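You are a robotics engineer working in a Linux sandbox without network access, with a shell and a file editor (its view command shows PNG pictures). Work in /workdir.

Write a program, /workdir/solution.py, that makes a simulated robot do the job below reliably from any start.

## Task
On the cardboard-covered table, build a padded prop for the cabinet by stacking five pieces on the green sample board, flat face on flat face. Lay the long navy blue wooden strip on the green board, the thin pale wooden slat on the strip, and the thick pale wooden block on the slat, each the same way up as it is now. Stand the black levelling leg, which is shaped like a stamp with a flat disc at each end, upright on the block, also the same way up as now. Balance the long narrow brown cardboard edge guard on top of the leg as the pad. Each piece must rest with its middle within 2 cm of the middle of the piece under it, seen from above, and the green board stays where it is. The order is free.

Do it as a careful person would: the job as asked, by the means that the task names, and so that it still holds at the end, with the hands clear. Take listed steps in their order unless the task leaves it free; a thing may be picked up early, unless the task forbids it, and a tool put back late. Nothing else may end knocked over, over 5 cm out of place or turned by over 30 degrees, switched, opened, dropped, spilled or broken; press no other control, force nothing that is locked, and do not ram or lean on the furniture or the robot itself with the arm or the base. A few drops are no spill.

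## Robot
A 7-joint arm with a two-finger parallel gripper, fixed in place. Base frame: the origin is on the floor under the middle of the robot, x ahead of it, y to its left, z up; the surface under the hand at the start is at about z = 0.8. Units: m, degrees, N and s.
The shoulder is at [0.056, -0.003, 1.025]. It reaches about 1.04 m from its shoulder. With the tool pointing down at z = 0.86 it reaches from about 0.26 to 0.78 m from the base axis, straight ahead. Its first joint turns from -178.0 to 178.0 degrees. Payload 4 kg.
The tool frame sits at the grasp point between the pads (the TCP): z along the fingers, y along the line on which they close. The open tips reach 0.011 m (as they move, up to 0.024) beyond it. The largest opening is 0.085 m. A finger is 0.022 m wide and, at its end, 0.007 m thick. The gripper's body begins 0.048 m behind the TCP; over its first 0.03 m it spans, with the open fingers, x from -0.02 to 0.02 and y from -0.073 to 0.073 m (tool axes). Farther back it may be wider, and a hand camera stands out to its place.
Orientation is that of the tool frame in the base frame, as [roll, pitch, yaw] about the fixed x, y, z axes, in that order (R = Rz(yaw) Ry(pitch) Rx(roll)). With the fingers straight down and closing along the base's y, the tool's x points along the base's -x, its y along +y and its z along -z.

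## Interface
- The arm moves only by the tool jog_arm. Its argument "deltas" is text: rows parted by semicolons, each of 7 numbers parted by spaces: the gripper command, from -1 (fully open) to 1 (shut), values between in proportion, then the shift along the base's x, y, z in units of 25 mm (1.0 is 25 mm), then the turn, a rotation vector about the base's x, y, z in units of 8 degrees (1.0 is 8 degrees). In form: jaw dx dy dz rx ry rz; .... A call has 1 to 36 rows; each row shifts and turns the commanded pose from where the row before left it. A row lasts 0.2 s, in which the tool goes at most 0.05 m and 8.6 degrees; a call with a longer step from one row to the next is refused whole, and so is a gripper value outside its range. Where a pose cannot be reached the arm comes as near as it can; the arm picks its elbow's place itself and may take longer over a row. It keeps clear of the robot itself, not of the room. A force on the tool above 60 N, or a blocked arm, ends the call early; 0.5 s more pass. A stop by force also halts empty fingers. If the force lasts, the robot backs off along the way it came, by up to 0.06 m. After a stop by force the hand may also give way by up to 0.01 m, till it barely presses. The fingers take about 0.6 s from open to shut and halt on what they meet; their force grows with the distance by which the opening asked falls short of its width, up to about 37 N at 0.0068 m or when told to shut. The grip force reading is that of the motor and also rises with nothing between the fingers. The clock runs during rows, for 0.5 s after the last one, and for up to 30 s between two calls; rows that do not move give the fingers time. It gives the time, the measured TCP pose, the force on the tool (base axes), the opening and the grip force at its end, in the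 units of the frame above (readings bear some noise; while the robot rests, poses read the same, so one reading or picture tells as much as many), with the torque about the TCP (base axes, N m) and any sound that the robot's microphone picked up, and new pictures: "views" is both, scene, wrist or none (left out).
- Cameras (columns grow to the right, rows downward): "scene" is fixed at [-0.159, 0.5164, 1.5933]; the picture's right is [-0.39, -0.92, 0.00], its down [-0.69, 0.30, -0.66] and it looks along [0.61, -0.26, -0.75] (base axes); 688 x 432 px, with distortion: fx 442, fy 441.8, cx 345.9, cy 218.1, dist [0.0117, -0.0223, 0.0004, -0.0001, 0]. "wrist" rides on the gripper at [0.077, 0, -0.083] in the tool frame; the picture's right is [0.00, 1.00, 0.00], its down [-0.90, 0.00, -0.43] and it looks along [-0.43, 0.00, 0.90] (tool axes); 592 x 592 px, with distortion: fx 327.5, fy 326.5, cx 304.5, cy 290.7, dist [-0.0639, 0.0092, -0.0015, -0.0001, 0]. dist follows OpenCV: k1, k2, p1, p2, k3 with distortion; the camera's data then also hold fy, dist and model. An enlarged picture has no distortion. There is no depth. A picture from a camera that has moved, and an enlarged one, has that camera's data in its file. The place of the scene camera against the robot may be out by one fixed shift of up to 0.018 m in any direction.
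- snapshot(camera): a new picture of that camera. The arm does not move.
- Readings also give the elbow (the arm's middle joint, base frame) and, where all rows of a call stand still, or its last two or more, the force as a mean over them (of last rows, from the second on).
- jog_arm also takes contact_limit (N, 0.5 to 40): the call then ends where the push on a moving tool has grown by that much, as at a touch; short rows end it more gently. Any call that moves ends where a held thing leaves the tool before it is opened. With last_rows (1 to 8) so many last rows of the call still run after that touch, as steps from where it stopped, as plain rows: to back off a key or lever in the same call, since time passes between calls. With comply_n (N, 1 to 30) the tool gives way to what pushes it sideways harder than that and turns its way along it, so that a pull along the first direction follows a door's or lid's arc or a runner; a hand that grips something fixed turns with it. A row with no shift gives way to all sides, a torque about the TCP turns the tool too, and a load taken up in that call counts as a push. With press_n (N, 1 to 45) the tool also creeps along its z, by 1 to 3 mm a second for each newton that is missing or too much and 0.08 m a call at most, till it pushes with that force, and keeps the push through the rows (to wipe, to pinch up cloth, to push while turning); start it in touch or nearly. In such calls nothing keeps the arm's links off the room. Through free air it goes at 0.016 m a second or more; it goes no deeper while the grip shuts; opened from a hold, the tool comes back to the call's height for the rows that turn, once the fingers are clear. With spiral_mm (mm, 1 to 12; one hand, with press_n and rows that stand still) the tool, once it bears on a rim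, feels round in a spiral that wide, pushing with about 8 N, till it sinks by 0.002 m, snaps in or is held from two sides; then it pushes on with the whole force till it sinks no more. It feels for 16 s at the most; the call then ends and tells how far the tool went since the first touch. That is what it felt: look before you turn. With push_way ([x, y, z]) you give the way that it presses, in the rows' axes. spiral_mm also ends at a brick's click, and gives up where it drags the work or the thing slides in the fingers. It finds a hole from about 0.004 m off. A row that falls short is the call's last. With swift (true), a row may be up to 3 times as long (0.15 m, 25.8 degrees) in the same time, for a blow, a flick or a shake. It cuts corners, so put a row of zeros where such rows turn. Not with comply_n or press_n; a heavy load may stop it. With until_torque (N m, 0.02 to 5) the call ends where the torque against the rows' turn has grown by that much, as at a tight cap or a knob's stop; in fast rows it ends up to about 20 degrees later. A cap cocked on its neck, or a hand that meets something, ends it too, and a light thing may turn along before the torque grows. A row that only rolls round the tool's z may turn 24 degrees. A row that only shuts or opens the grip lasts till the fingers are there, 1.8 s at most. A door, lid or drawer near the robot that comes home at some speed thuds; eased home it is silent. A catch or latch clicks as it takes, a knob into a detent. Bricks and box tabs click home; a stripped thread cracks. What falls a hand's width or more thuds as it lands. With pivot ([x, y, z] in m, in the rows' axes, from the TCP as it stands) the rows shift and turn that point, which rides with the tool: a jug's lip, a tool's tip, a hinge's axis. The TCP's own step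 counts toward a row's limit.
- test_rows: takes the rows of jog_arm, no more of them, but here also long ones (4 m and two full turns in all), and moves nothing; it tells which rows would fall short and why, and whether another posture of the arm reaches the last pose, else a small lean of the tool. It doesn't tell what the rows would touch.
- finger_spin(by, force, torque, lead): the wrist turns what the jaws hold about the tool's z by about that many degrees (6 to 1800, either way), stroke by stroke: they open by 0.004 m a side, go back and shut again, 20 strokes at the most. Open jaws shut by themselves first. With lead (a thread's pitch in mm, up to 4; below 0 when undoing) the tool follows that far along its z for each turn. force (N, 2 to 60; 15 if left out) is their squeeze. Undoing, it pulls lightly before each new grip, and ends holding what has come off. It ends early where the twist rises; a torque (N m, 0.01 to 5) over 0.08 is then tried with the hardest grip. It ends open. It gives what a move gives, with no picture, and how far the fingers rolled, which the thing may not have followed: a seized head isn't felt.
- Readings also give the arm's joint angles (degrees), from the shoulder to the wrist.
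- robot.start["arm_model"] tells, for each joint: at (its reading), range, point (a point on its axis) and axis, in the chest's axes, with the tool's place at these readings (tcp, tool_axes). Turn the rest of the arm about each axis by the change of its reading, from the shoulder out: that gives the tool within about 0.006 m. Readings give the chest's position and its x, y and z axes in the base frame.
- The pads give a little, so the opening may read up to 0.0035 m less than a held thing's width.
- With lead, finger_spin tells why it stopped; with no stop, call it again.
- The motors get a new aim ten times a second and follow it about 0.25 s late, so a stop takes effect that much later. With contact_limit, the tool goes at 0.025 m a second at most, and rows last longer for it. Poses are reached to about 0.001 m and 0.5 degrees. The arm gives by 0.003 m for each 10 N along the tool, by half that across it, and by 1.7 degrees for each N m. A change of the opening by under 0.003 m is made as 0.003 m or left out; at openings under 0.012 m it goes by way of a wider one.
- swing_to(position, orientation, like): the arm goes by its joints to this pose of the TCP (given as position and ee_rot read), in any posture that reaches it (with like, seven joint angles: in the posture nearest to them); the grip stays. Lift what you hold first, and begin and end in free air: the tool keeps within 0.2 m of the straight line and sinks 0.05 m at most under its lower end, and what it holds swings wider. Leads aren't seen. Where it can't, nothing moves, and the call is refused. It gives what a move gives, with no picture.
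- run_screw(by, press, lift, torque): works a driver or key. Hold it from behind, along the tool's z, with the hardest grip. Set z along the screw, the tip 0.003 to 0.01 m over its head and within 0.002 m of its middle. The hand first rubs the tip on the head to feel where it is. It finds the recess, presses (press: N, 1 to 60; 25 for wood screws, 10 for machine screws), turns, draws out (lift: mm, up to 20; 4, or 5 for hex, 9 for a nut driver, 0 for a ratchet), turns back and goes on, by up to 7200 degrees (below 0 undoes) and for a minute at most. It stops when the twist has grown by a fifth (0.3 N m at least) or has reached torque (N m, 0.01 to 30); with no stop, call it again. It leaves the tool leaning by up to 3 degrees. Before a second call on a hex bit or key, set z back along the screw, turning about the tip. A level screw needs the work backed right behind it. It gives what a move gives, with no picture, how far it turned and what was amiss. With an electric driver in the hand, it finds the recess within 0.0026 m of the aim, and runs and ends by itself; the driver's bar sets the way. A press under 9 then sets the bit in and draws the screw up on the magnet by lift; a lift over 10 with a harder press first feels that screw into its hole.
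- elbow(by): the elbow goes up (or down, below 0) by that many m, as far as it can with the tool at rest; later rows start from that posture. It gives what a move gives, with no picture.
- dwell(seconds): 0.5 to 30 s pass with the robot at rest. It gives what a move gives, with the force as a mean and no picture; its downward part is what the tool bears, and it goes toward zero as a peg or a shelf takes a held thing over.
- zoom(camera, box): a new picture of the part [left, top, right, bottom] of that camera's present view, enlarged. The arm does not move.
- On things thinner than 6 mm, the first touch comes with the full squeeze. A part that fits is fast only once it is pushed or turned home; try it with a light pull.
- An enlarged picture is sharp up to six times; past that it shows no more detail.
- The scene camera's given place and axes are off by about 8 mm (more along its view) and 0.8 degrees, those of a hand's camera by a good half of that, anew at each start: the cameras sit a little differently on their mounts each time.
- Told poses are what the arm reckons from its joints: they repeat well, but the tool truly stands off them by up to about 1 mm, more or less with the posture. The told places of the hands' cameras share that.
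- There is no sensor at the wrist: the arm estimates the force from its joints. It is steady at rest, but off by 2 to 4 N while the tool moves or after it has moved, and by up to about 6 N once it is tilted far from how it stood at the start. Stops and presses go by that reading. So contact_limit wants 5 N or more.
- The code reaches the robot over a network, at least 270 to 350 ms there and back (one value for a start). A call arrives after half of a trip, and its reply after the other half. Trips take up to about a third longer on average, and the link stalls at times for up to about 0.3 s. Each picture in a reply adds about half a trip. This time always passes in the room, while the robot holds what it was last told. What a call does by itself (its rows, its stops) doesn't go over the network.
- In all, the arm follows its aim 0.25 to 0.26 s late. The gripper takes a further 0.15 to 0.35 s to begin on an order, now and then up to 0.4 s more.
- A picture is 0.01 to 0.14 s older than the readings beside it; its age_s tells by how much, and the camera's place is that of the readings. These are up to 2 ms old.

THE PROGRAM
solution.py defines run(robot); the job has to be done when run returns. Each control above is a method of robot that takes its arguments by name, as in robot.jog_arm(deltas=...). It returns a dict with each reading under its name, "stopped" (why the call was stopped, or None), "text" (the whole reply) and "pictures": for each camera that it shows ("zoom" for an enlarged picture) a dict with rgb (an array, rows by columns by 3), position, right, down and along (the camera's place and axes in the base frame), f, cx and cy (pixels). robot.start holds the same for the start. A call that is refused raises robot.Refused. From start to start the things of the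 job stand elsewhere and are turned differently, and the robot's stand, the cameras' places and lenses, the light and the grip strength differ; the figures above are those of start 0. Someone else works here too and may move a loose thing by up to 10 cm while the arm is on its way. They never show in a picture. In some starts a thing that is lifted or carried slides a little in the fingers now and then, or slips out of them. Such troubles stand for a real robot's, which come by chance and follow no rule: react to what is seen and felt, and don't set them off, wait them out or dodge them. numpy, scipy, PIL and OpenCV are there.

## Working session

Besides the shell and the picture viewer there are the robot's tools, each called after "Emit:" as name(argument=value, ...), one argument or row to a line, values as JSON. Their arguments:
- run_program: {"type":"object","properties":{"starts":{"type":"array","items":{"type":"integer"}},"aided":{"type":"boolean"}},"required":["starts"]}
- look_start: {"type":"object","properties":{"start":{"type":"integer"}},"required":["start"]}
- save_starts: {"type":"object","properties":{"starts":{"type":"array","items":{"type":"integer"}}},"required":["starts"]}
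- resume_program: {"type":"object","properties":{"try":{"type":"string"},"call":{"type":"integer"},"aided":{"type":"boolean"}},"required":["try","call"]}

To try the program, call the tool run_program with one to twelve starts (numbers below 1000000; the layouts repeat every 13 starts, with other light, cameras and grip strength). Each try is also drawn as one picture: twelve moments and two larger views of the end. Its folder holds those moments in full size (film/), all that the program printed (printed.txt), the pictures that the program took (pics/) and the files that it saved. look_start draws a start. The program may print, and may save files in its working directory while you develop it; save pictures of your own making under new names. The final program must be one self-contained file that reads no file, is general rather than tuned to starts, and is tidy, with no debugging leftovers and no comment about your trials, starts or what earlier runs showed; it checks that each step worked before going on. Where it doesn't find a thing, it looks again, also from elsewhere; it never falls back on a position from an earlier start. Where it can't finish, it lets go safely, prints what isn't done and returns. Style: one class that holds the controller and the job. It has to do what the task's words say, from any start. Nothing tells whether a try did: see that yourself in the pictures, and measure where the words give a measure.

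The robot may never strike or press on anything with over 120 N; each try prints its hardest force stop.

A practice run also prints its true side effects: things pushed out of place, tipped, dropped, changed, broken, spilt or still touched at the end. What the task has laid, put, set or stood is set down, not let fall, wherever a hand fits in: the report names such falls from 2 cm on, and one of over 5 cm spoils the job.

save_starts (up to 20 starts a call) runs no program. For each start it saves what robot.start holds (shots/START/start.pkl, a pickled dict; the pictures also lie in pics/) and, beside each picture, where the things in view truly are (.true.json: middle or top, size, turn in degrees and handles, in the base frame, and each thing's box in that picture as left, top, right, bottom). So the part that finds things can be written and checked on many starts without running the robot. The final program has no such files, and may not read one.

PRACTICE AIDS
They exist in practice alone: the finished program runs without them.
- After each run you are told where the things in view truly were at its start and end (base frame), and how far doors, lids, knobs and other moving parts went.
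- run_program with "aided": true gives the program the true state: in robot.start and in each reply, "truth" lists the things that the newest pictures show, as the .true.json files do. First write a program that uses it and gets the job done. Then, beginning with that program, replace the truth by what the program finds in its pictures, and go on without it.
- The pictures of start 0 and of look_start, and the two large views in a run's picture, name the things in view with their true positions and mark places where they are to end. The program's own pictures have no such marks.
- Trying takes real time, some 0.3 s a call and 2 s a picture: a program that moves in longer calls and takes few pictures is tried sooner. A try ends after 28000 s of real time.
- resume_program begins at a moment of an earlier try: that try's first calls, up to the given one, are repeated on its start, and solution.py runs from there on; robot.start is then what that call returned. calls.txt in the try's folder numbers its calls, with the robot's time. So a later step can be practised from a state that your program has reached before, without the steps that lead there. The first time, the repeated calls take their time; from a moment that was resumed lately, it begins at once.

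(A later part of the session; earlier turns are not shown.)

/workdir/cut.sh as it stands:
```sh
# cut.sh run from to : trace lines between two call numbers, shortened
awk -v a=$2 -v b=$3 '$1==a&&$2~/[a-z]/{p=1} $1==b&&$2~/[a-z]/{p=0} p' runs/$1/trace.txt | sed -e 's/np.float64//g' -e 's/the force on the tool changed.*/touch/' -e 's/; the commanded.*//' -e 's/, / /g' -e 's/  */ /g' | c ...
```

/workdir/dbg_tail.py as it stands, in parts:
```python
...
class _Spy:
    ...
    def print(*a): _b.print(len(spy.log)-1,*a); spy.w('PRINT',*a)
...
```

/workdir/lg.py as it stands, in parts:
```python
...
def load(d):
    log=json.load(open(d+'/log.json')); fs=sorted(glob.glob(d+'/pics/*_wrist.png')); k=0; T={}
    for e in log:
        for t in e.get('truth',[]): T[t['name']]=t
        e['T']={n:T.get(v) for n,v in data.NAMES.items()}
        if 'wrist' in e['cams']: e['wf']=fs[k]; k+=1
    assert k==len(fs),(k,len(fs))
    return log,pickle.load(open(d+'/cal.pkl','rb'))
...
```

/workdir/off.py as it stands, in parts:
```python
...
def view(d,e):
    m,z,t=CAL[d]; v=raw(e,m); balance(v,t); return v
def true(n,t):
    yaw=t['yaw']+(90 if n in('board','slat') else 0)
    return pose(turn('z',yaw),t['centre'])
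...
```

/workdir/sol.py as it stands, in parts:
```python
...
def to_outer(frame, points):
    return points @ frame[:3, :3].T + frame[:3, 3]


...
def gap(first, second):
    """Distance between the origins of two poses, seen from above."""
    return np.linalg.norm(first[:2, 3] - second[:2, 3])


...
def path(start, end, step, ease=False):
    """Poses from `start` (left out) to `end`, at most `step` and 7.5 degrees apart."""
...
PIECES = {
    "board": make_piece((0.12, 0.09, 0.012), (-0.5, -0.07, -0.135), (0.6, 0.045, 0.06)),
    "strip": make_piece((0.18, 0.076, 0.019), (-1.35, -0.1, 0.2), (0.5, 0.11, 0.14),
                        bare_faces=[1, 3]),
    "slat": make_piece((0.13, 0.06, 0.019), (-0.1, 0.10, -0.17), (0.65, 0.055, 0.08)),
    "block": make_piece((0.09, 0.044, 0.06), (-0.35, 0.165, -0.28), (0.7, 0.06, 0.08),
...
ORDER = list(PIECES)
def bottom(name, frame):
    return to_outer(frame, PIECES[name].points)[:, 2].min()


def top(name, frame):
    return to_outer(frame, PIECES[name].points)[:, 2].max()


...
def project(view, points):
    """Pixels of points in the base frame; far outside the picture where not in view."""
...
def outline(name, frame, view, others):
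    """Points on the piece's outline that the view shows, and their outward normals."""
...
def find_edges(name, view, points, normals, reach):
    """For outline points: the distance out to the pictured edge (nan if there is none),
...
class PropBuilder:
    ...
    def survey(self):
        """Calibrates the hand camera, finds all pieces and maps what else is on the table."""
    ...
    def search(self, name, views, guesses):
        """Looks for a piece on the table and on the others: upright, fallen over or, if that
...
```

```bash
cd /workdir && sh cut.sh 020_start112 0 60
```

```text
0 start 0.0 [0.2377 0.3938 1.0849] [180.0 0.0 180.0] J [74 16 12 80 -3 84 118] F [0.0 0.0 0.0] 0.0851 0.0 PIC
1 clear_hand 2.3 [0.2377 0.3939 1.1549] [180.0 0.1 180.0] J [73 16 11 67 -3 97 117] F [0.8 0.7 0.1] 0.0851 0.1 
2 survey/leave_mast 4.1 [0.3084 0.3537 1.1558] [180.0 0.0 180.0] J [63 16 13 67 -4 97 129] F [-0.5 0.4 1.2] 0.0851 0.0 
3 survey/sweep/tour/swing 6.1 [0.213 0.391 1.1801] [179.9 4.9 -141.2] J [68 12 -2 68 3 95 148] F [2.3 -0.2 1.0] 0.0851 0.1 
4 survey/sweep/tour 7.5 [0.2131 0.391 1.1801] [179.9 4.8 -141.4] J [68 12 -2 68 3 95 148] F [2.4 -0.2 1.0] 0.0851 0.0 PIC
5 survey/sweep/tour 10.6 [0.202 0.4374 1.1803] [-179.8 -9.6 178.7] J [67 24 2 52 -10 108 111] F [-0.1 -1.4 -0.2] 0.0851 0.0 PIC
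6 survey/sweep/tour 15.6 [0.2146 0.4761 1.1996] [-180.0 -22.1 93.5] J [76 11 14 70 -14 80 31] F [0.5 1.2 0.9] 0.0851 0.1 PIC
7 survey/sweep/tour 18.2 [0.2422 0.4658 1.2202] [179.9 -25.2 68.5] J [82 8 16 71 -3 76 2] F [1.0 1.5 0.2] 0.0851 0.1 PIC
8 survey/sweep/tour 21.2 [0.4223 0.3449 1.1995] [-179.9 -21.8 43.8] J [66 10 30 72 -8 77 6] F [-0.9 1.2 0.5] 0.0851 0.0 PIC
9 survey/sweep/tour 26.1 [0.3637 0.3446 1.1799] [-179.8 -10.0 -41.5] J [78 24 43 57 -6 103 -81] F [1.3 0.5 1.0] 0.0851 0.0 PIC
 fit6 board m0.74/0.84 s232/258 at [0.3267 0.2956 0.8046] tilt 0.1 moved [ 0.3 -2.7 -3. ] err [-0.3 -0.4 -1.4] 0
 fit6 board m0.38/0.50 s94/247 at [0.3451 0.3124 0.805 ] tilt 0.1 moved [-5.3 -5.8 -2.6] err [18.1 16.4 -1. ] 0
 fit6 board m0.49/0.53 s125/206 at [0.3469 0.292 0.8118] tilt 0.0 moved [-7.5 5.8 4.2] err [19.9 -4. 5.8] 0
 fit6 board m0.94/0.95 s246/261 at [0.3273 0.2951 0.8081] tilt 7.7 moved [ 0.9 -3.1 0.5] err [ 0.3 -0.9 2.1] 0
 fit6 board m0.38/0.59 s93/245 at [0.3459 0.3125 0.809 ] tilt 8.5 moved [-4.5 -5.7 1.4] err [18.9 16.5 3. ] 0
 fit6 board m0.49/0.53 s124/205 at [0.3471 0.2924 0.8124] tilt 4.0 moved [-7.3 6.2 4.8] err [20.1 -3.6 6.4] 0
 fit6 strip m0.88/0.91 s143/151 at [0.6194 0.3358 0.8063] tilt 0.0 moved [ 1. 1.6 -4.7] err [ 0.4 -0.2 -2.7] 0
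 fit6 strip m0.09/0.62 s11/118 at [0.6419 0.3135 0.8058] tilt 0.0 moved [-0.5 -0.7 -5.3] err [ 22.9 -22.5 -3.2] 0
 fit6 strip m0.15/0.56 s17/110 at [0.6632 0.2919 0.806 ] tilt 0.0 moved [ 0.8 1.7 -5. ] err [ 44.2 -44.1 -3. ] 0
 fit6 slat m0.99/0.99 s166/168 at [0.1931 0.5272 0.8088] tilt 0.1 moved [-1.3 0.9 -2.3] err [-0.9 0.2 -0.2] 90
 fit6 slat m0.05/0.58 s9/172 at [0.1797 0.5405 0.8092] tilt 0.1 moved [ 5.3 -9.7 -1.9] err [-14.3 13.5 0.2] 90
 fit6 slat m0.02/0.58 s3/170 at [0.2058 0.5145 0.8091] tilt 0.1 moved [-12.6 8.2 -2. ] err [ 11.8 -12.5 0.1] 90
 fit6 block m0.92/0.95 s75/76 at [0.4526 0.1726 0.8288] tilt 0.0 moved [-5.8 6.4 -2.8] err [-0.4 -0.4 -1.2] 0
 fit6 block m0.92/0.94 s73/76 at [0.4526 0.1727 0.8288] tilt 0.0 moved [ 14.2 -17.6 -2.8] err [-0.4 -0.3 -1.2] 0
 fit6 block m0.21/0.29 s3/11 at [ 0.4509 -0.0861 0.8317] tilt 0.0 moved [ 12.5 -36.3 0.2] err [ -2.1 -259.1 1.7] 0
 fit6 leg m0.97/0.98 s125/128 at [0.586 0.6036 0.853 ] tilt 0.1 moved [-0.3 1.4 0.5] err [ 0. 0.6 -2. ] 0
 fit6 leg m0.16/0.22 s6/35 at [-0.0632 0.1606 0.8519] tilt 0.0 moved [-1.6 -5.6 -0.7] err [-649.2 -442.4 -3.1] 0
 fit6 leg m0.19/0.23 s9/38 at [ 0.378 -0.0273 0.8527] tilt 0.1 moved [-0.4 2.5 0.1] err [-208. -630.3 -2.3] 0
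 fit6 guard m0.92/0.99 s84/90 at [0.3987 0.5057 0.8113] tilt 0.1 moved [ 0.3 -0.5 -3.3] err [-0.3 -0.3 -1.7] 0
 fit6 guard m0.07/0.82 s6/83 at [0.4042 0.4817 0.8113] tilt 0.1 moved [-2.2 7.5 -3.3] err [ 5.2 -24.3 -1.7] 0
 fit6 guard m0.07/0.82 s6/87 at [0.3937 0.5269 0.8113] tilt 0.1 moved [ 3.4 -11.3 -3.2] err [-5.3 20.9 -1.7] 0
10 survey/sweep/tour/swing 43.2 [0.3429 0.3108 1.18] [179.9 4.9 -162.6] J [48 12 -2 68 3 95 148] F [0.1 0.9 0.1] 0.0851 0.0 
11 survey/sweep/tour 44.7 [0.3428 0.3108 1.1801] [179.9 4.9 -162.1] J [48 12 -2 68 3 95 149] F [0.7 1.3 0.3] 0.0851 0.1 PIC
12 survey/sweep/tour 47.8 [0.234 0.4262 1.1798] [-179.9 -9.7 158.0] J [60 22 -1 55 -9 104 94] F [1.9 -1.5 1.8] 0.0851 0.0 PIC
13 survey/sweep/tour 52.8 [0.214 0.4759 1.2004] [-179.9 -21.9 72.6] J [76 10 6 71 -2 77 2] F [0.2 0.7 1.4] 0.0851 0.1 PIC
14 survey/sweep/tour 55.8 [0.396 0.3697 1.2193] [-180.0 -25.1 48.0] J [64 8 21 72 -4 76 4] F [0.2 1.8 0.4] 0.0851 0.1 PIC
15 survey/sweep/tour 58.8 [0.5216 0.1929 1.2004] [-180.0 -22.2 22.4] J [46 10 30 72 -7 77 6] F [-0.1 1.5 1.1] 0.0851 0.0 PIC
16 survey/sweep/tour 63.8 [0.4674 0.214 1.1796] [-179.9 -10.0 -62.2] J [58 24 44 57 -7 103 -81] F [0.8 -0.4 -0.2] 0.0851 0.1 PIC
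 fit6 leg m0.95/0.97 s96/97 at [0.5854 0.6033 0.8541] tilt 0.1 moved [-0.6 -0.3 1. ] err [-0.6 0.3 -0.9] 0
 fit6 block m0.94/0.96 s110/116 at [0.4521 0.1728 0.8285] tilt 0.1 moved [-0.5 0.1 -0.3] err [-0.9 -0.2 -1.5] 0
 fit6 guard m0.92/0.92 s86/90 at [0.3987 0.5057 0.8112] tilt 0.2 moved [ 0. 0. -0.1] err [-0.3 -0.3 -1.8] 0
 fit6 slat m0.98/0.99 s130/132 at [0.1933 0.527 0.8089] tilt 0.2 moved [ 0.2 -0.1 0.2] err [-0.7 0. -0.1] 90
 fit6 board m0.95/0.95 s223/234 at [0.3271 0.2951 0.808 ] tilt 7.7 moved [-0.2 -0. -0. ] err [ 0.1 -0.9 2. ] 0
 fit6 strip m0.89/0.92 s183/189 at [0.6186 0.336 0.8072] tilt 0.1 moved [-0.8 0.2 0.8] err [-0.4 0. -1.8] 0
PLAN strip: strip(r0.65 yaw-76 lean-0 > r0.40 yaw-6 lean-0 z0.820 up0.03 c0.0/0.5)
17 pick/approach/swing 72.1 [0.4629 0.2425 1.1399] [179.8 -0.2 -45.1] J [31 22 0 62 0 96 -76] F [0.4 -0.2 1.5] 0.0851 0.0 
18 pick/approach/set_opening 73.3 [0.4629 0.2424 1.1401] [179.8 -0.2 -45.1] J [31 22 0 62 0 96 -76] F [0.4 -0.2 1.5] 0.0851 0.1 
19 pick/approach/move 76.6 [0.6188 0.3356 0.9148] [-179.8 0.2 -45.1] J [31 54 1 45 -1 81 -75] F [-0.4 -0.5 2.1] 0.0851 0.0 PIC
 fit1 strip m0.98/1.00 s29/29 at [0.6179 0.3359 0.8085] tilt 0.1 moved [-0.7 -0.1 1.3] err [-1.1 -0.1 -0.5] 0
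20 pick/approach/move 78.0 [0.6179 0.3362 0.8927] [-179.7 0.2 -45.1] J [31 55 1 48 -1 78 -76] F [1.4 0.2 -0.3] 0.0851 0.0 PIC
 fit1 strip m0.98/1.00 s28/28 at [0.6179 0.336 0.8089] tilt 0.1 moved [0. 0.1 0.4] err [-1.1 -0. -0.1] 0
21 pick/approach/move 79.6 [0.6181 0.3356 0.8554] [179.8 0.3 -45.1] J [31 57 1 50 -1 74 -75] F [0.9 -0.2 1.0] 0.0851 0.1 PIC
 fit1 strip m0.95/0.98 s25/25 at [0.6177 0.3357 0.8089] tilt 0.0 moved [-0.2 -0.3 0. ] err [-1.3 -0.3 -0.1] 0
22 pick/approach/move 81.0 [0.6178 0.3357 0.8574] [-180.0 -0.1 -45.1] J [32 56 1 51 -1 73 -76] F [0.1 0.1 0.8] 0.0851 0.1 
23 pick 84.3 [0.6172 0.3354 0.817] [-180.0 -0.1 -45.1] J [32 58 1 54 -1 68 -76] F [0.3 0.1 1.6] 0.0851 0.0 
24 pick/set_opening 86.4 [0.6177 0.3355 0.8178] [-179.9 -0.1 -45.1] J [32 58 1 54 -1 68 -75] F [0.0 0.8 3.4] 0.0759 28.9 PIC
25 carry/move 88.0 [0.6175 0.3353 0.8667] [-180.0 -0.1 -45.2] J [32 56 2 50 -1 74 -75] F [-0.3 -0.3 -1.9] 0.0759 28.8 PIC
 held1 True strip m0.79/0.85 s19/19 at [0.6172 0.3354 0.8577] tilt 0.2 moved [-0.2 -0. -0.2] err [-0.8 0.4 -0.3] 0
26 carry/move 92.8 [0.3273 0.2956 0.8683] [179.9 0.3 42.5] J [31 28 -24 110 15 46 -20] F [1.2 0.4 -0.7] 0.0759 29.2 PIC
 held1 True strip m0.95/0.97 s19/19 at [0.3271 0.2959 0.8596] tilt 0.4 moved [-0. 0.6 0.3] err [ 0.1 -0.1 -0.4] 0
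27 lower/move 94.2 [0.3272 0.2949 0.8635] [-179.7 -0.3 42.5] J [30 28 -24 111 15 44 -20] F [0.1 0.7 -0.9] 0.0759 28.7 
28 lower 100.5 [0.3273 0.2953 0.8298] [-180.0 0.1 42.0] J [32 32 -21 112 18 39 -23] F [0.6 -0.7 2.2] 0.0759 28.8 stopped in row 28: touch
29 let_go/set_opening 102.2 [0.3275 0.2954 0.8298] [-179.9 0.1 42.0] J [32 32 -21 112 18 39 -23] F [0.9 -0.3 1.9] 0.0851 0.1 
30 move 104.0 [0.3275 0.2954 0.9302] [-179.9 0.0 42.0] J [29 22 -26 105 11 56 -17] F [-1.3 0.6 0.3] 0.0851 0.1 PIC
 fit1 strip m0.98/0.99 s29/29 at [0.3271 0.2952 0.8213] tilt 0.0 moved [0. 0.1 0.2] err [-0.9 -0.8 0.3] 0
PLAN strip: strip(r0.47 yaw-5 lean-30 > r0.62 yaw-83 lean-30 z0.800 up0.05 c7.8/10.7)
31 pick/approach/swing/rise 108.2 [0.3278 0.2948 1.1397] [-179.9 0.0 41.9] J [28 13 -27 76 6 92 -12] F [-0.6 0.2 -0.9] 0.0851 0.1 
32 pick/approach/swing 110.5 [0.3803 0.3427 1.1397] [-179.9 0.2 41.9] J [47 22 1 62 0 96 -4] F [-0.6 -1.8 1.5] 0.0851 0.0 
33 pick/approach/set_opening 111.7 [0.3803 0.3428 1.1399] [-179.8 0.2 41.9] J [47 22 1 62 0 96 -5] F [-0.2 -1.1 1.3] 0.0851 0.0 
34 pick/approach/move 114.5 [0.4174 0.376 0.9192] [179.6 29.8 41.9] J [46 59 1 40 -2 110 -3] F [0.6 -1.4 1.1] 0.0851 0.1 PIC
 fit1 strip m0.85/0.87 s10/11 at [0.3281 0.2967 0.8218] tilt 0.0 moved [0.9 1.5 0.5] err [0.1 0.7 0.8] 0
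35 pick/approach/move 115.9 [0.4095 0.3695 0.8987] [-179.9 30.0 41.8] J [45 58 0 46 -2 106 -3] F [0.9 -1.1 -0.2] 0.0851 0.1 PIC
 fit1 strip m0.60/0.60 s8/9 at [0.3282 0.2964 0.8221] tilt 0.0 moved [ 0.1 -0.3 0.3] err [0.2 0.4 1.1] 0
36 pick/approach/move 117.6 [0.3961 0.3586 0.8686] [-179.9 30.0 42.3] J [46 57 0 54 -2 98 -3] F [-0.1 -0.4 1.0] 0.0851 0.1 PIC
 fit1 strip m0.28/0.32 s5/7 at [0.3293 0.2965 0.8221] tilt 0.0 moved [ 1. 0.1 -0. ] err [1.3 0.5 1.1] 0
PRINT Looking again: the strip is not where it was.
37 clear_hand 120.3 [0.4214 0.381 0.9291] [-179.9 30.0 42.3] J [46 61 0 35 -2 114 -3] F [-0.5 -1.9 -0.5] 0.0851 0.1 
38 take_stock/tour/swing/rise 123.1 [0.3835 0.3415 1.1407] [179.9 -0.1 42.2] J [46 22 -1 62 0 96 -4] F [-0.8 0.7 -0.6] 0.0851 0.0 
39 take_stock/tour/swing 125.3 [0.2028 0.3414 1.1899] [-180.0 -16.6 47.5] J [69 -3 -3 86 7 83 -25] F [0.7 0.6 0.8] 0.0851 0.1 
40 take_stock/tour 126.7 [0.2033 0.3414 1.19] [180.0 -16.5 46.9] J [69 -3 -3 85 7 83 -26] F [0.2 0.6 0.3] 0.0851 0.0 PIC
41 take_stock/tour 129.9 [0.3893 0.169 1.1903] [180.0 -16.6 47.1] J [56 -5 31 86 -4 82 23] F [-0.1 2.6 0.7] 0.0851 0.0 PIC
42 take_stock/tour 132.3 [0.3111 0.2718 1.19] [-179.9 -16.6 47.5] J [63 -5 15 87 1 81 -1] F [1.5 0.6 0.6] 0.0851 0.1 PIC
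 fit3 leg m0.00/0.00 s0/0 at [0.5854 0.6033 0.8541] tilt 0.1 moved [0. 0. 0.] err [-0.6 0.3 -0.9] 0
 fit3 block m0.95/0.96 s55/58 at [0.452 0.1731 0.8291] tilt 0.0 moved [-0.1 0.3 0.6] err [-1. 0.1 -0.9] 0
 fit3 strip m0.84/0.90 s117/118 at [0.3265 0.2959 0.8211] tilt 0.0 moved [-1.7 -0.5 -0.9] err [-1.5 -0.1 0.1] 0
 fit3 guard m0.93/0.99 s46/48 at [0.3985 0.506 0.8117] tilt 0.3 moved [-0.2 0.3 0.5] err [-0.5 0. -1.3] 0
 fit3 slat m0.98/0.99 s64/65 at [0.1929 0.5282 0.8077] tilt 0.2 moved [-0.4 1.1 -1.3] err [-1.1 1.2 -1.3] 90
 fit3 board m0.35/0.38 s13/20 at [0.3262 0.2965 0.8092] tilt 7.7 moved [-0.9 1.4 1.2] err [-0.8 0.5 3.2] 0
PLAN strip: strip(r0.47 yaw-5 lean-30 > r0.62 yaw-83 lean-30 z0.800 up0.05 c8.8/11.7)
43 pick/approach/swing 136.5 [0.3795 0.3433 1.1395] [179.9 -0.1 41.9] J [48 22 1 62 0 96 -5] F [-0.9 -0.6 0.4] 0.0851 0.2 
44 pick/approach/set_opening 137.7 [0.3797 0.3434 1.1399] [179.8 -0.2 41.9] J [48 22 1 62 0 96 -5] F [-0.6 -0.7 0.7] 0.0851 0.0 
45 pick/approach/move 140.5 [0.4173 0.3779 0.9189] [-179.6 30.4 42.2] J [46 60 1 38 -2 112 -3] F [-1.2 -1.9 -0.3] 0.0851 0.1 PIC
 fit1 strip m0.87/0.89 s10/11 at [0.3278 0.2967 0.8218] tilt 0.0 moved [1.3 0.8 0.7] err [-0.2 0.7 0.8] 0
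46 pick/approach/move 141.9 [0.4082 0.3689 0.8993] [179.7 30.0 41.8] J [46 58 1 46 -2 105 -3] F [0.8 -0.8 1.2] 0.0851 0.1 PIC
 fit1 strip m0.57/0.59 s8/9 at [0.3286 0.2967 0.8222] tilt 0.0 moved [ 0.8 -0. 0.4] err [0.6 0.7 1.2] 0
47 pick/approach/move 143.6 [0.3965 0.3584 0.8682] [-179.7 29.9 42.5] J [46 57 0 55 -2 98 -3] F [0.3 -1.0 1.5] 0.0851 0.2 PIC
 fit1 strip m0.28/0.33 s5/7 at [0.3292 0.296 0.8222] tilt 0.0 moved [ 0.6 -0.7 -0. ] err [1.2 0. 1.2] 0
PRINT Looking again: the strip is not where it was.
48 clear_hand 146.2 [0.4221 0.3815 0.9286] [-179.7 30.0 42.6] J [46 61 0 35 -2 114 -3] F [-1.2 -2.3 -0.6] 0.0851 0.0 
49 take_stock/tour/swing/rise 148.8 [0.3837 0.3416 1.1402] [180.0 0.0 42.3] J [46 22 -1 62 0 96 -4] F [-0.4 1.0 0.3] 0.0851 0.1 
50 take_stock/tour/swing 151.2 [0.2031 0.341 1.1899] [-180.0 -16.7 47.1] J [67 -3 -6 86 7 82 -26] F [0.7 1.2 0.9] 0.0851 0.1 
51 take_stock/tour 152.6 [0.2035 0.341 1.1898] [-180.0 -16.7 47.1] J [67 -3 -6 85 7 82 -25] F [0.8 1.0 0.9] 0.0851 0.0 PIC
52 take_stock/tour 155.7 [0.3887 0.17 1.1901] [-180.0 -16.6 47.6] J [47 -4 24 86 -5 82 24] F [0.2 2.1 1.2] 0.0851 0.1 PIC
53 take_stock/tour 158.1 [0.3111 0.2713 1.1903] [180.0 -16.6 47.0] J [56 -4 8 87 1 81 -1] F [0.6 -0.2 1.1] 0.0851 0.1 PIC
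 fit3 leg m0.00/0.00 s0/0 at [0.5854 0.6033 0.8541] tilt 0.1 moved [0. 0. 0.] err [-0.6 0.3 -0.9] 0
 fit3 block m0.89/0.94 s79/88 at [0.452 0.1736 0.83 ] tilt 0.0 moved [-0.1 0.5 0.9] err [-1. 0.6 -0. ] 0
 fit3 strip m0.84/0.90 s117/118 at [0.3266 0.296 0.8215] tilt 0.0 moved [-1.9 -0.6 -0.7] err [-1.4 0. 0.5] 0
 fit3 guard m0.93/0.99 s45/48 at [0.3986 0.506 0.8122] tilt 0.4 moved [ 0. -0. 0.5] err [-0.4 -0. -0.8] 0
 fit3 board m0.41/0.43 s12/20 at [0.3264 0.2965 0.8097] tilt 7.7 moved [-0.8 1.4 1.7] err [-0.6 0.5 3.7] 0
 fit3 slat m0.99/1.00 s65/65 at [0.1929 0.5285 0.8072] tilt 0.3 moved [-0.1 0.3 -0.5] err [-1.1 1.5 -1.8] 90
PLAN strip: strip(r0.47 yaw-5 lean-30 > r0.62 yaw-83 lean-30 z0.800 up0.05 c9.8/12.7)
54 pick/approach/swing 162.2 [0.3802 0.3432 1.1398] [-180.0 0.1 41.8] J [48 22 1 62 0 96 -5] F [0.0 0.5 1.4] 0.0851 0.0 
55 pick/approach/set_opening 163.4 [0.3799 0.3442 1.1399] [-180.0 0.0 41.9] J [48 22 1 62 0 96 -5] F [-0.3 0.6 1.1] 0.0851 0.0 
56 pick/approach/move 166.2 [0.4165 0.3766 0.9197] [-179.8 30.1 42.1] J [46 60 1 40 -2 111 -3] F [-0.5 -1.7 0.4] 0.0851 0.1 PIC
 fit1 strip m0.84/0.86 s10/11 at [0.3283 0.2964 0.8219] tilt 0.0 moved [1.6 0.4 0.4] err [0.3 0.4 0.9] 0
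57 pick/approach/move 167.6 [0.4092 0.3688 0.8987] [-180.0 29.9 42.0] J [46 58 1 46 -2 105 -3] F [0.7 0.0 0.0] 0.0851 0.0 PIC
 fit1 strip m0.56/0.57 s8/9 at [0.3287 0.2969 0.8221] tilt 0.0 moved [0.4 0.5 0.2] err [0.7 0.9 1.1] 0
58 pick/approach/move 169.3 [0.3966 0.359 0.8686] [180.0 29.9 42.5] J [46 57 0 54 -2 98 -3] F [1.2 -0.4 -0.4] 0.0851 0.0 PIC
 fit1 strip m0.27/0.31 s5/7 at [0.3291 0.2966 0.8221] tilt 0.0 moved [ 0.4 -0.3 -0. ] err [1.1 0.6 1.1] 0
PRINT Looking again: the strip is not where it was.
59 clear_hand 171.9 [0.4221 0.3823 0.9297] [180.0 30.0 42.5] J [46 61 0 35 -2 114 -3] F [0.2 -1.1 0.4] 0.0851 0.1 
```

```bash
cd /workdir && ls *.py | tr '\n' ' ' && cat lg.py && sed -n 1,40p t16.py && ls runs/020_start112/pics | head -30 | tr '\n' ' '
```

```text
aided1.py anom.py ba.py cam.py cs.py data.py dbg_tail.py final_candidate_1.py kin.py lg.py mc.py mcv.py mksab.py mont.py off.py ov.py prep.py probe.py probe_drag.py sabotage.py sol.py sol_old.py solution.py t1.py t10.py t11.py t12.py t13.py t14.py t15.py t16.py t17.py t18.py t19.py t2.py t3.py t4.py t5.py t6.py t7.py t8.py t9.py tr.py tri.py """Helpers for runs made with the logging wrapper."""
import json,glob,pickle,numpy as np,cv2,data
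from sol import *
import sol
from off import draw,marks,true,toolof
np.set_printoptions(precision=4,suppress=True,linewidth=200)
def load(d):
    log=json.load(open(d+'/log.json')); fs=sorted(glob.glob(d+'/pics/*_wrist.png')); k=0; T={}
    for e in log:
        for t in e.get('truth',[]): T[t['name']]=t
        e['T']={n:T.get(v) for n,v in data.NAMES.items()}
        if 'wrist' in e['cams']: e['wf']=fs[k]; k+=1
    assert k==len(fs),(k,len(fs))
    return log,pickle.load(open(d+'/cal.pkl','rb'))
def view(e,cal):
    v=make_view({**e,'pictures':{'wrist':data.pic(e['wf'])}},cal[0]); balance(v,cal[2]); return v
def arm(s): return make_arm(pickle.load(open(f'shots/{s}/start.pkl','rb')))
"""Close views of all logged runs: match at the true pose, and at poses that are 3-5 cm off."""
from lg import *
import sys,os
from multiprocessing import Pool
class R:
    class Refused(Exception): pass
W={'strip':.076,'slat':.06,'block':.044,'leg':.036,'guard':.028}
def one(d):
    cv2.setNumThreads(1); rng=np.random.default_rng(1)
    L,cal=load(d); r=R(); r.start=pickle.load(open('shots/0/start.pkl','rb')); j=PropBuilder(r); out=[]
    grips_=[k for k,e in enumerate(L) if e['tag']=='pick/set_opening' and 'wf' in e and e['grasp_force']>10]
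    for k in grips_:
        name=min(W,key=lambda n:abs(W[n]-L[k]['grip_width']))
        if not flat_(name,L[k]['T'][name]): continue
        ks=[i for i in range(k-5,k) if 'wf' in L[i] and L[i]['tag']=='pick/move']
        n=k+1
        while n<len(L) and L[n]['grasp_force']>10: n+=1
        if n+1<len(L) and L[n]['tag'].startswith('let_go') and 'wf' in L[n+1]: ks.append(n+1)
        for i in ks:
            e=L[i]
            if not flat_(name,e['T'][name]): continue
            v=view(e,cal); j.at={m:true(m,x) for m,x in e['T'].items() if flat_(m,x)}
            T=j.at[name]; f=j.measure(name,shifted(T,np.r_[rng.normal(0,.0015,2),0]),[v])
            g=j.measure(name,shifted(T,direction(rng.uniform(0,360))*rng.uniform(.03,.06)),[v])
            out.append((d,i,name,'pick' if i<k else 'put',f.match,f.overall,f.visible,gap(f.frame,T)*1000,agrees(f),agrees(g) and gap(g.frame,T)>0.01))
        v0=view(L[k],cal); g=np.linalg.inv(true(name,L[k]['T'][name]))@v0.tool
        for i in range(k,n):
            e=L[i]
            if 'wf' not in e: continue
            v=view(e,cal); f=fit_held(name,g,v)
            out.append((d,i,name,'held',f.match,f.overall,f.visible,np.linalg.norm(f.frame[:3,3]-e['T'][name]['centre'])*1000,agrees(f),False))
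    return out
def flat_(n,t): return t is not None and abs(t['tilt']-(90 if n=='slat' else 0))<2
if __name__=='__main__':
    ds=sorted(glob.glob('runs/01[012]_*'))+sys.argv[2:]
    ds=[d for d in ds if os.path.exists(d+'/log.json')]
    with Pool(2) as p: O=sum(p.map(one,ds),[])
    pickle.dump(O,open(sys.argv[1],'wb'))
    for n in W:
        for kind in('pick','held','put'):
000_scene.json 000_scene.png 000_wrist.json 000_wrist.png 005_wrist.json 005_wrist.png 006_wrist.json 006_wrist.png 007_wrist.json 007_wrist.png 009_wrist.json 009_wrist.png 010_wrist.json 010_wrist.png 012_wrist.json 012_wrist.png 015_wrist.json 015_wrist.png 016_wrist.json 016_wrist.png 017_wrist.json 017_wrist.png 019_wrist.json 019_wrist.png 020_wrist.json 020_wrist.png 022_wrist.json 022_wrist.png 026_wrist.json 026_wrist.png 
```

```bash
cd /workdir && cat off.py && cat > t20.py <<'EOF'
from lg import *
import sys
d=sys.argv[1]; name=sys.argv[2]; ks=list(map(int,sys.argv[3].split(',')))
L,cal=load(d); tiles=[]
for k in ks:
    e=L[k]; v=view(e,cal); T=true(name,e['T'][name])
    others={m:true(m,x) for m,x in e['T'].items() if x and m!=name}
    pts,nrm=outline(name,T,v,others)
    px=project(v,to_outer(T,PIECES[name].points)); px=px[(px>-50).all(1)&(px<650).all(1)]
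    c=np.clip(px,0,592).mean(0); r=max(60,np.ptp(np.clip(px,0,592),axis=0).max()/2+25); S=600/(2*r)
    M=np.array([[S,0,-(c[0]-r)*S],[0,S,-(c[1]-r)*S]])
    g=float(sys.argv[4]) if len(sys.argv)>4 else 1
    im=cv2.warpAffine((255*(v.rgb/255.)**g).astype(np.uint8),M,(600,600),flags=cv2.INTER_CUBIC)[...,::-1].copy()
    if len(pts):
        off,pix=find_edges(name,v,pts,nrm,0.004)
        for p,n,o in zip(pts,nrm,off):
            a=project(v,p[None])[0]@M[:,:2].T+M[:,2]; cv2.circle(im,tuple(a.astype(int)),2,(0,255,0) if np.isfinite(o) else (0,0,255),-1)
            if np.isfinite(o):
                b=project(v,(p+n*o)[None])[0]@M[:,:2].T+M[:,2]; cv2.circle(im,tuple(b.astype(int)),2,(0,255,255),-1)
    cv2.putText(im,str(k),(5,20),0,.7,(255,0,255),2); tiles.append(im)
while len(tiles)%3: tiles.append(0*tiles[0])
cv2.imwrite('v/t20.png',np.vstack([np.hstack(tiles[i:i+3]) for i in range(0,len(tiles),3)]))
EOF
python3 t20.py runs/020_start112 board 4,5,6,7,8,9
```

```text
import data,prep,pickle,os,numpy as np,cv2
from sol import *
np.set_printoptions(precision=4,suppress=True,linewidth=200)
RUNS=prep.RUNS
def toolof(e): return pose(Rotation.from_euler('xyz',e['ee_rot'],degrees=True).as_matrix(),e['position'])
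def raw(e,m=np.eye(4)): return make_view({**e,'pictures':{'wrist':data.pic(e['wf'])}},m)
CAL=pickle.load(open('cal2.pkl','rb')) if os.path.exists('cal2.pkl') else {}
def view(d,e):
    m,z,t=CAL[d]; v=raw(e,m); balance(v,t); return v
def true(n,t):
    yaw=t['yaw']+(90 if n in('board','slat') else 0)
    return pose(turn('z',yaw),t['centre'])
def flat(n,t): return t is not None and abs(t['tilt']-(90 if n=='slat' else 0))<2
def draw(v,items,im=None,col=(0,255,0)):
    im=v.rgb[:,:,::-1].copy() if im is None else im
    for n,T in items:
        for p in PIECES[n].parts:
            c=project(v,to_outer(T,p.corners))
            for a,b in p.edges[:,:2]:
                if min(c[a].min(),c[b].min())>-900: cv2.line(im,tuple((c[a]*16).astype(int)),tuple((c[b]*16).astype(int)),col,1,cv2.LINE_AA,4)
    return im
if __name__=='__main__':
    for d in RUNS:
        V=[raw(e) for e in data.run(d) if e['tag']=='survey']
        m,z=calibrate(V,0.8); t=table_tint(V); CAL[d]=(m,z,t); print(d,m[:3,3]*1000,np.degrees(rotation_vector(m[:3,:3])),z,t)
    CAL['runs/006_start5']=CAL['runs/005_start5']
    pickle.dump(CAL,open('cal2.pkl','wb'))
def marks(n,T,v,others,im=None,reach=0.002):
    im=cv2.convertScaleAbs(v.rgb[:,:,::-1],alpha=1.4) if im is None else im
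    p,nr=outline(n,T,v,others)
    if len(p):
        o,px=find_edges(n,v,p,nr,reach)
        for u,oo,q in zip(project(v,p),o,px):
            cv2.circle(im,tuple(np.round(u).astype(int)),2,(0,0,255) if np.isnan(oo) else (0,255,0) if abs(oo)<2*(0.0004+0.6*q) else (0,255,255),-1)
    return im
```

View /workdir/v/t20.png

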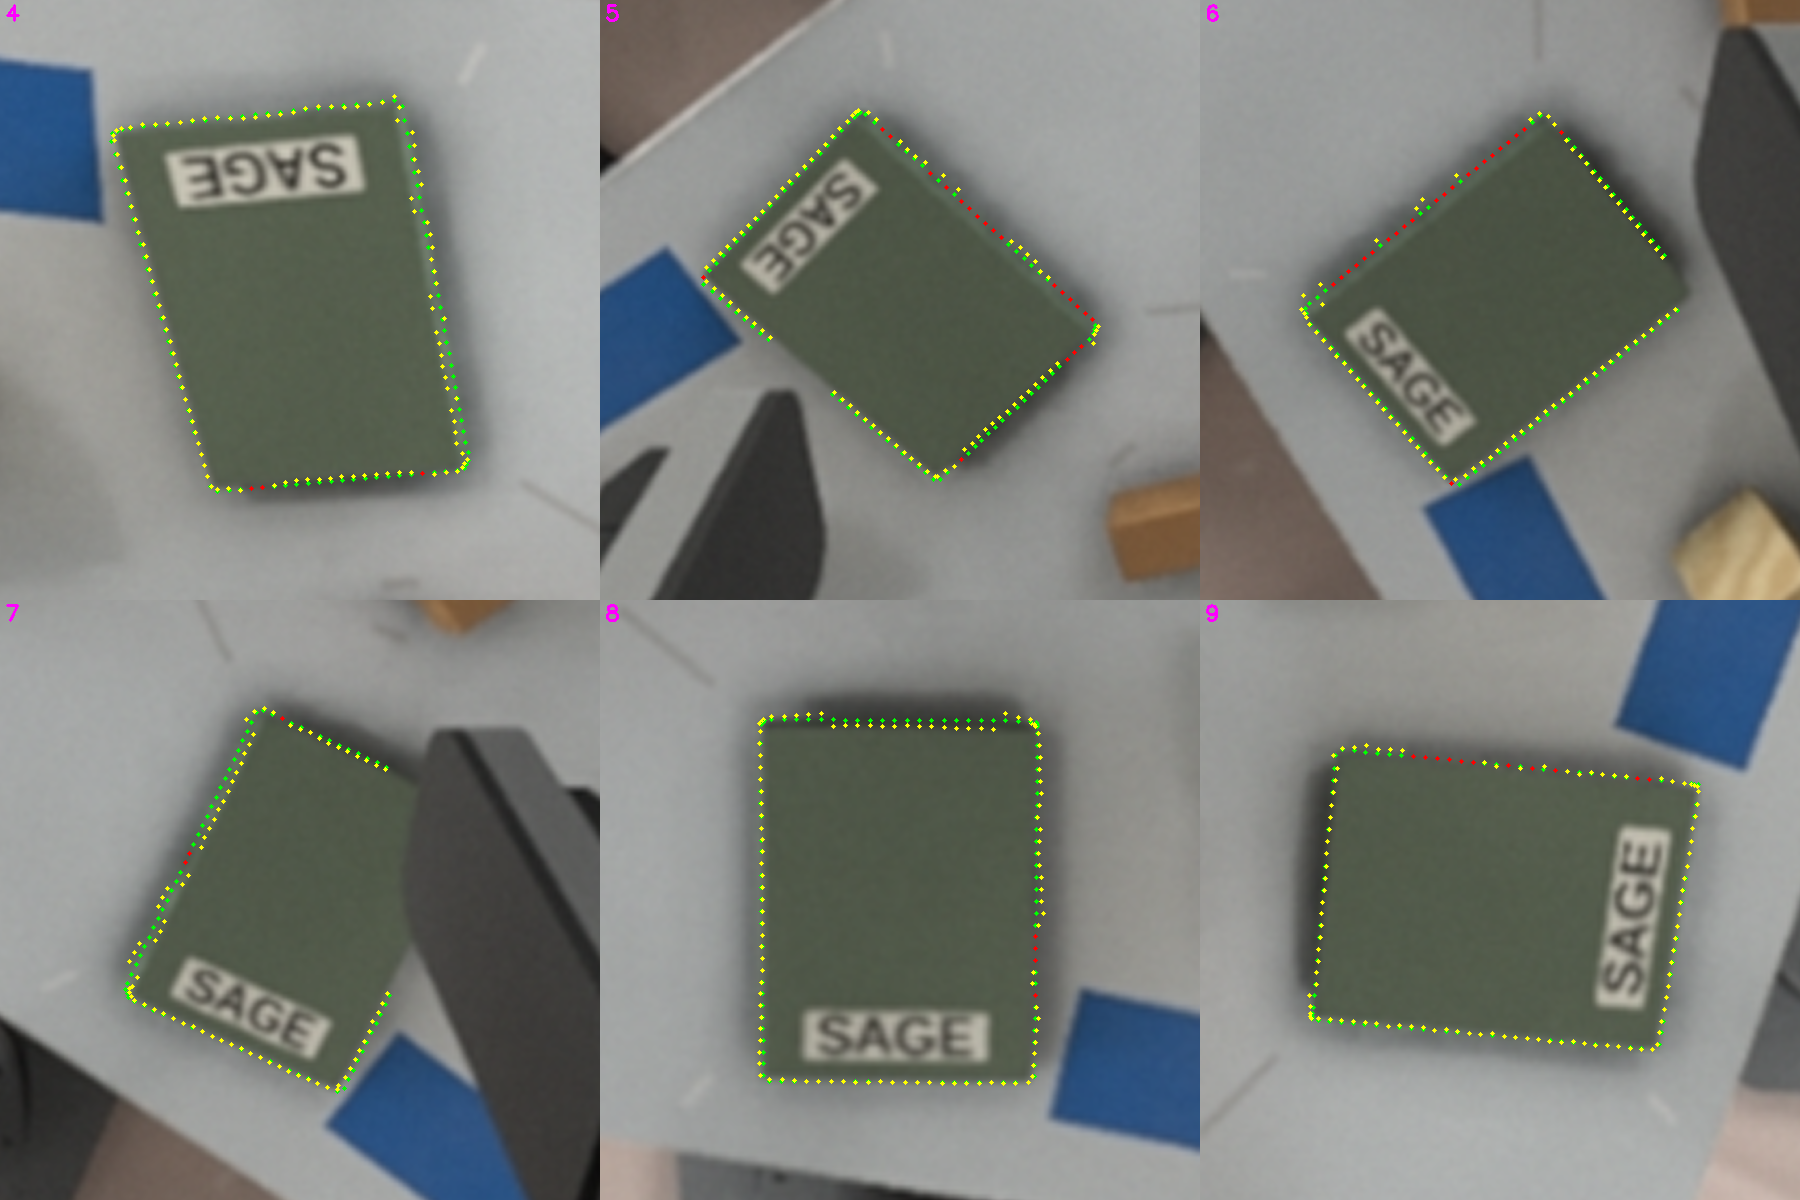

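```bash
cd /workdir && python3 t20.py runs/020_start112 strip 34,35,36 0.6
```

```text
(no output)
```

View /workdir/v/t20.png

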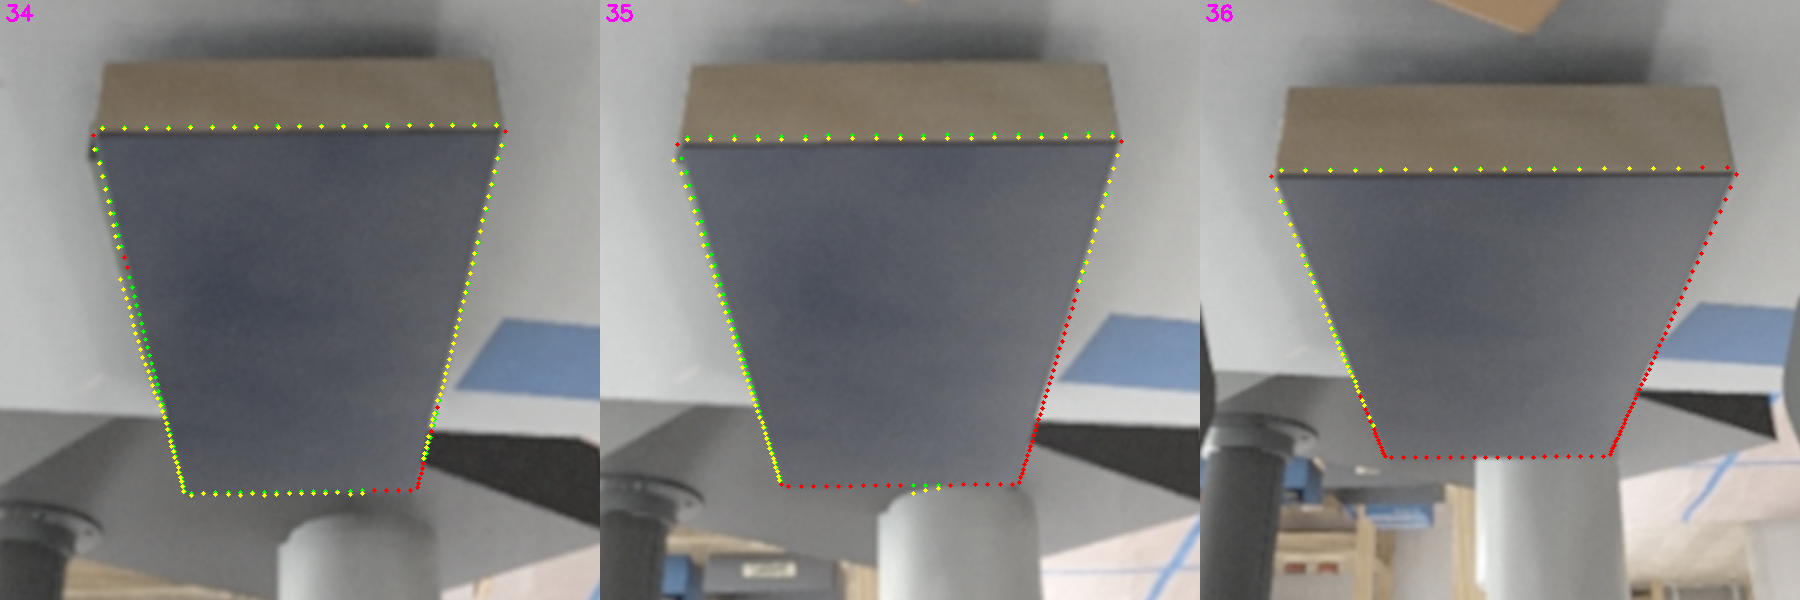

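```bash
cd /workdir && cat > t21.py <<'EOF'
from lg import *
import os,re,collections
D=collections.defaultdict(list)
for d in sorted(glob.glob('runs/01[0-8]_*')):
    if not os.path.exists(d+'/cal.pkl'): continue
    m,level,t,at=pickle.load(open(d+'/cal.pkl','rb'))
    if 'The prop is built' not in open(d+'/printed.txt').read(): continue
    D['level'].append(level*1000-800)
    for a,b in zip(ORDER,ORDER[1:]):
        D['dz '+b].append((bottom(b,at[b])-top(a,at[a]))*1000); D['gap '+b].append(gap(at[a],at[b])*1000); D['tilt '+b].append(np.degrees(np.arccos(min(1,at[b][2,2]))))
    best={}
    for l in open(d+'/trace.txt'):
        if l.startswith('PLAN') or re.match(r'\d+ survey.*swing ',l) and best: break
        w=l.split()
        if w[0].startswith('fit'): best[w[1]]=max(best.get(w[1],0),float(w[2][1:5]))
    for n,v in best.items(): D['first '+n].append(v)
for k in sorted(D): print(k,len(D[k]),np.percentile(D[k],[0,5,50,95,100]).round(2))
EOF
python3 t21.py; cat t15.py | head -40; ls shots | wc -l
```

```text
dz block 42 [-1.44 -1.14 -0.24  0.87  1.42]
dz guard 42 [-4.71 -1.29 -0.61  0.22  0.51]
dz leg 42 [-1.73 -1.42 -0.62  0.31  0.45]
dz slat 42 [-4.12 -1.47  0.3   1.3   2.19]
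dz strip 42 [-2.3  -1.6   0.39  1.31  2.58]
first block 42 [0.83 0.87 0.94 0.98 0.98]
first board 42 [0.81 0.86 0.94 0.99 0.99]
first guard 42 [0.86 0.86 0.93 0.97 0.98]
first leg 42 [0.92 0.95 0.98 0.99 1.  ]
first slat 42 [0.65 0.75 0.98 0.99 0.99]
first strip 42 [0.74 0.81 0.91 0.97 0.98]
gap block 42 [0.2  0.44 1.1  1.84 2.25]
gap guard 42 [0.32 0.46 1.33 2.75 8.13]
gap leg 42 [0.23 0.33 0.95 2.14 3.07]
gap slat 42 [0.25 0.28 1.   2.07 9.52]
gap strip 42 [0.15 0.17 1.1  2.4  2.95]
level 42 [-1.37 -0.67  0.12  1.05  1.47]
tilt block 42 [0.   0.01 0.05 0.14 0.47]
tilt guard 42 [0.02 0.03 0.1  0.22 0.35]
tilt leg 42 [0.03 0.04 0.11 0.2  0.24]
tilt slat 42 [0.01 0.01 0.03 0.07 0.09]
tilt strip 42 [0.01 0.01 0.04 0.13 0.19]
from lg import *
ims=[]
for d,name,ks in (('runs/011_start17','strip',None),('runs/011_start21','leg',(57,58))):
    L,cal=load(d)
    ks=ks or [e['n'] for e in L if 'wf' in e and e['grasp_force']>10][:2]
    v0=view(L[ks[0]],cal); T0=true(name,L[ks[0]]['T'][name]); g=np.linalg.inv(T0)@v0.tool
    for k in ks:
        v=view(L[k],cal); f=fit_held(name,g,v); print(d,k,f.match,f.overall)
        ims.append(marks(name,f.frame,v,{}))
        c=sample(v.colour,project(v,to_outer(f.frame,np.array([[0.05,0,0.0095] if name=='strip' else [0,0,0.051]])))[None]); print(c)
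cv2.imwrite('v/a.png',np.vstack([np.hstack(ims[:2]),np.hstack(ims[2:])]))
40
```

```bash
cd /workdir && cat > t22.py <<'EOF'
import glob,os,re,sys
for d in sorted(glob.glob(sys.argv[1])):
    if not os.path.exists(d+'/trace.txt'): continue
    rounds=[];cur=None
    for l in open(d+'/trace.txt'):
        if l.startswith('PLAN'): break
        w=l.split()
        if w[0].startswith('fit'):
            if cur is None: cur={}; rounds.append(cur)
            if float(re.search(r'tilt (\S+)',l).group(1))<1: cur[w[1]]=max(cur.get(w[1],0),float(w[2][1:5]))
        else: cur=None
    low=[(i,n,v) for i,r in enumerate(rounds) for n,v in r.items() if v<0.8]
    if low: print(d,len(rounds),low)
EOF
python3 t22.py 'runs/0[12]*'
```

```text
runs/011_start19 2 [(1, 'board', 0.79)]
runs/012_start32 2 [(0, 'strip', 0.74)]
runs/013_start3 2 [(0, 'slat', 0.75)]
runs/013_start4 2 [(0, 'slat', 0.75)]
runs/018_start14 4 [(3, 'slat', 0.63)]
runs/018_start16 4 [(3, 'block', 0.79)]
runs/018_start3 2 [(0, 'slat', 0.73)]
runs/018_start4 2 [(0, 'slat', 0.63)]
runs/020_start112 2 [(0, 'board', 0.74)]
```

```bash
cd /workdir && python3 t20.py runs/018_start4 slat $(grep 'survey/sweep/tour .*PIC' runs/018_start4/trace.txt | head -6 | cut -d' ' -f1 | paste -sd,) && grep -m8 ' slat ' runs/018_start4/trace.txt
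```

```text
      fit6 slat m0.63/0.91 s30/47 at [0.194  0.4569 0.8088] tilt 0.1 moved [-1.1 -2.4 -0.4] err [ 0.   0.9 -0.2] 90
      fit6 slat m0.01/0.54 s1/57 at [0.213  0.4382 0.8093] tilt 0.0 moved [-2.1  2.9  0.1] err [ 19.  -17.8   0.3] 90
      fit6 slat m0.11/0.68 s5/45 at [0.1823 0.4685 0.8102] tilt 0.0 moved [ 11.1 -10.8   1. ] err [-11.7  12.5   1.2] 90
      fit6 slat m0.65/0.91 s30/46 at [0.1943 0.4566 0.81  ] tilt 5.4 moved [-0.9 -2.8  0.8] err [0.3 0.6 1. ] 90
      fit6 slat m0.64/0.90 s30/46 at [0.1943 0.4565 0.8102] tilt 6.4 moved [-20.9  21.2   1. ] err [0.3 0.5 1.2] 90
      fit6 slat m0.65/0.90 s30/45 at [0.1942 0.4565 0.8101] tilt 6.4 moved [ 23.  -22.8   1. ] err [0.2 0.5 1.1] 90
      fit6 slat m0.99/0.99 s121/122 at [0.194  0.4573 0.8085] tilt 0.2 moved [-0.   0.4 -0.3] err [-0.   1.3 -0.5] 90
      fit1 slat m0.98/1.00 s32/32 at [0.1941 0.4572 0.8086] tilt 0.1 moved [ 0.1 -0.1  0.2] err [ 0.1  1.2 -0.4] 90
```

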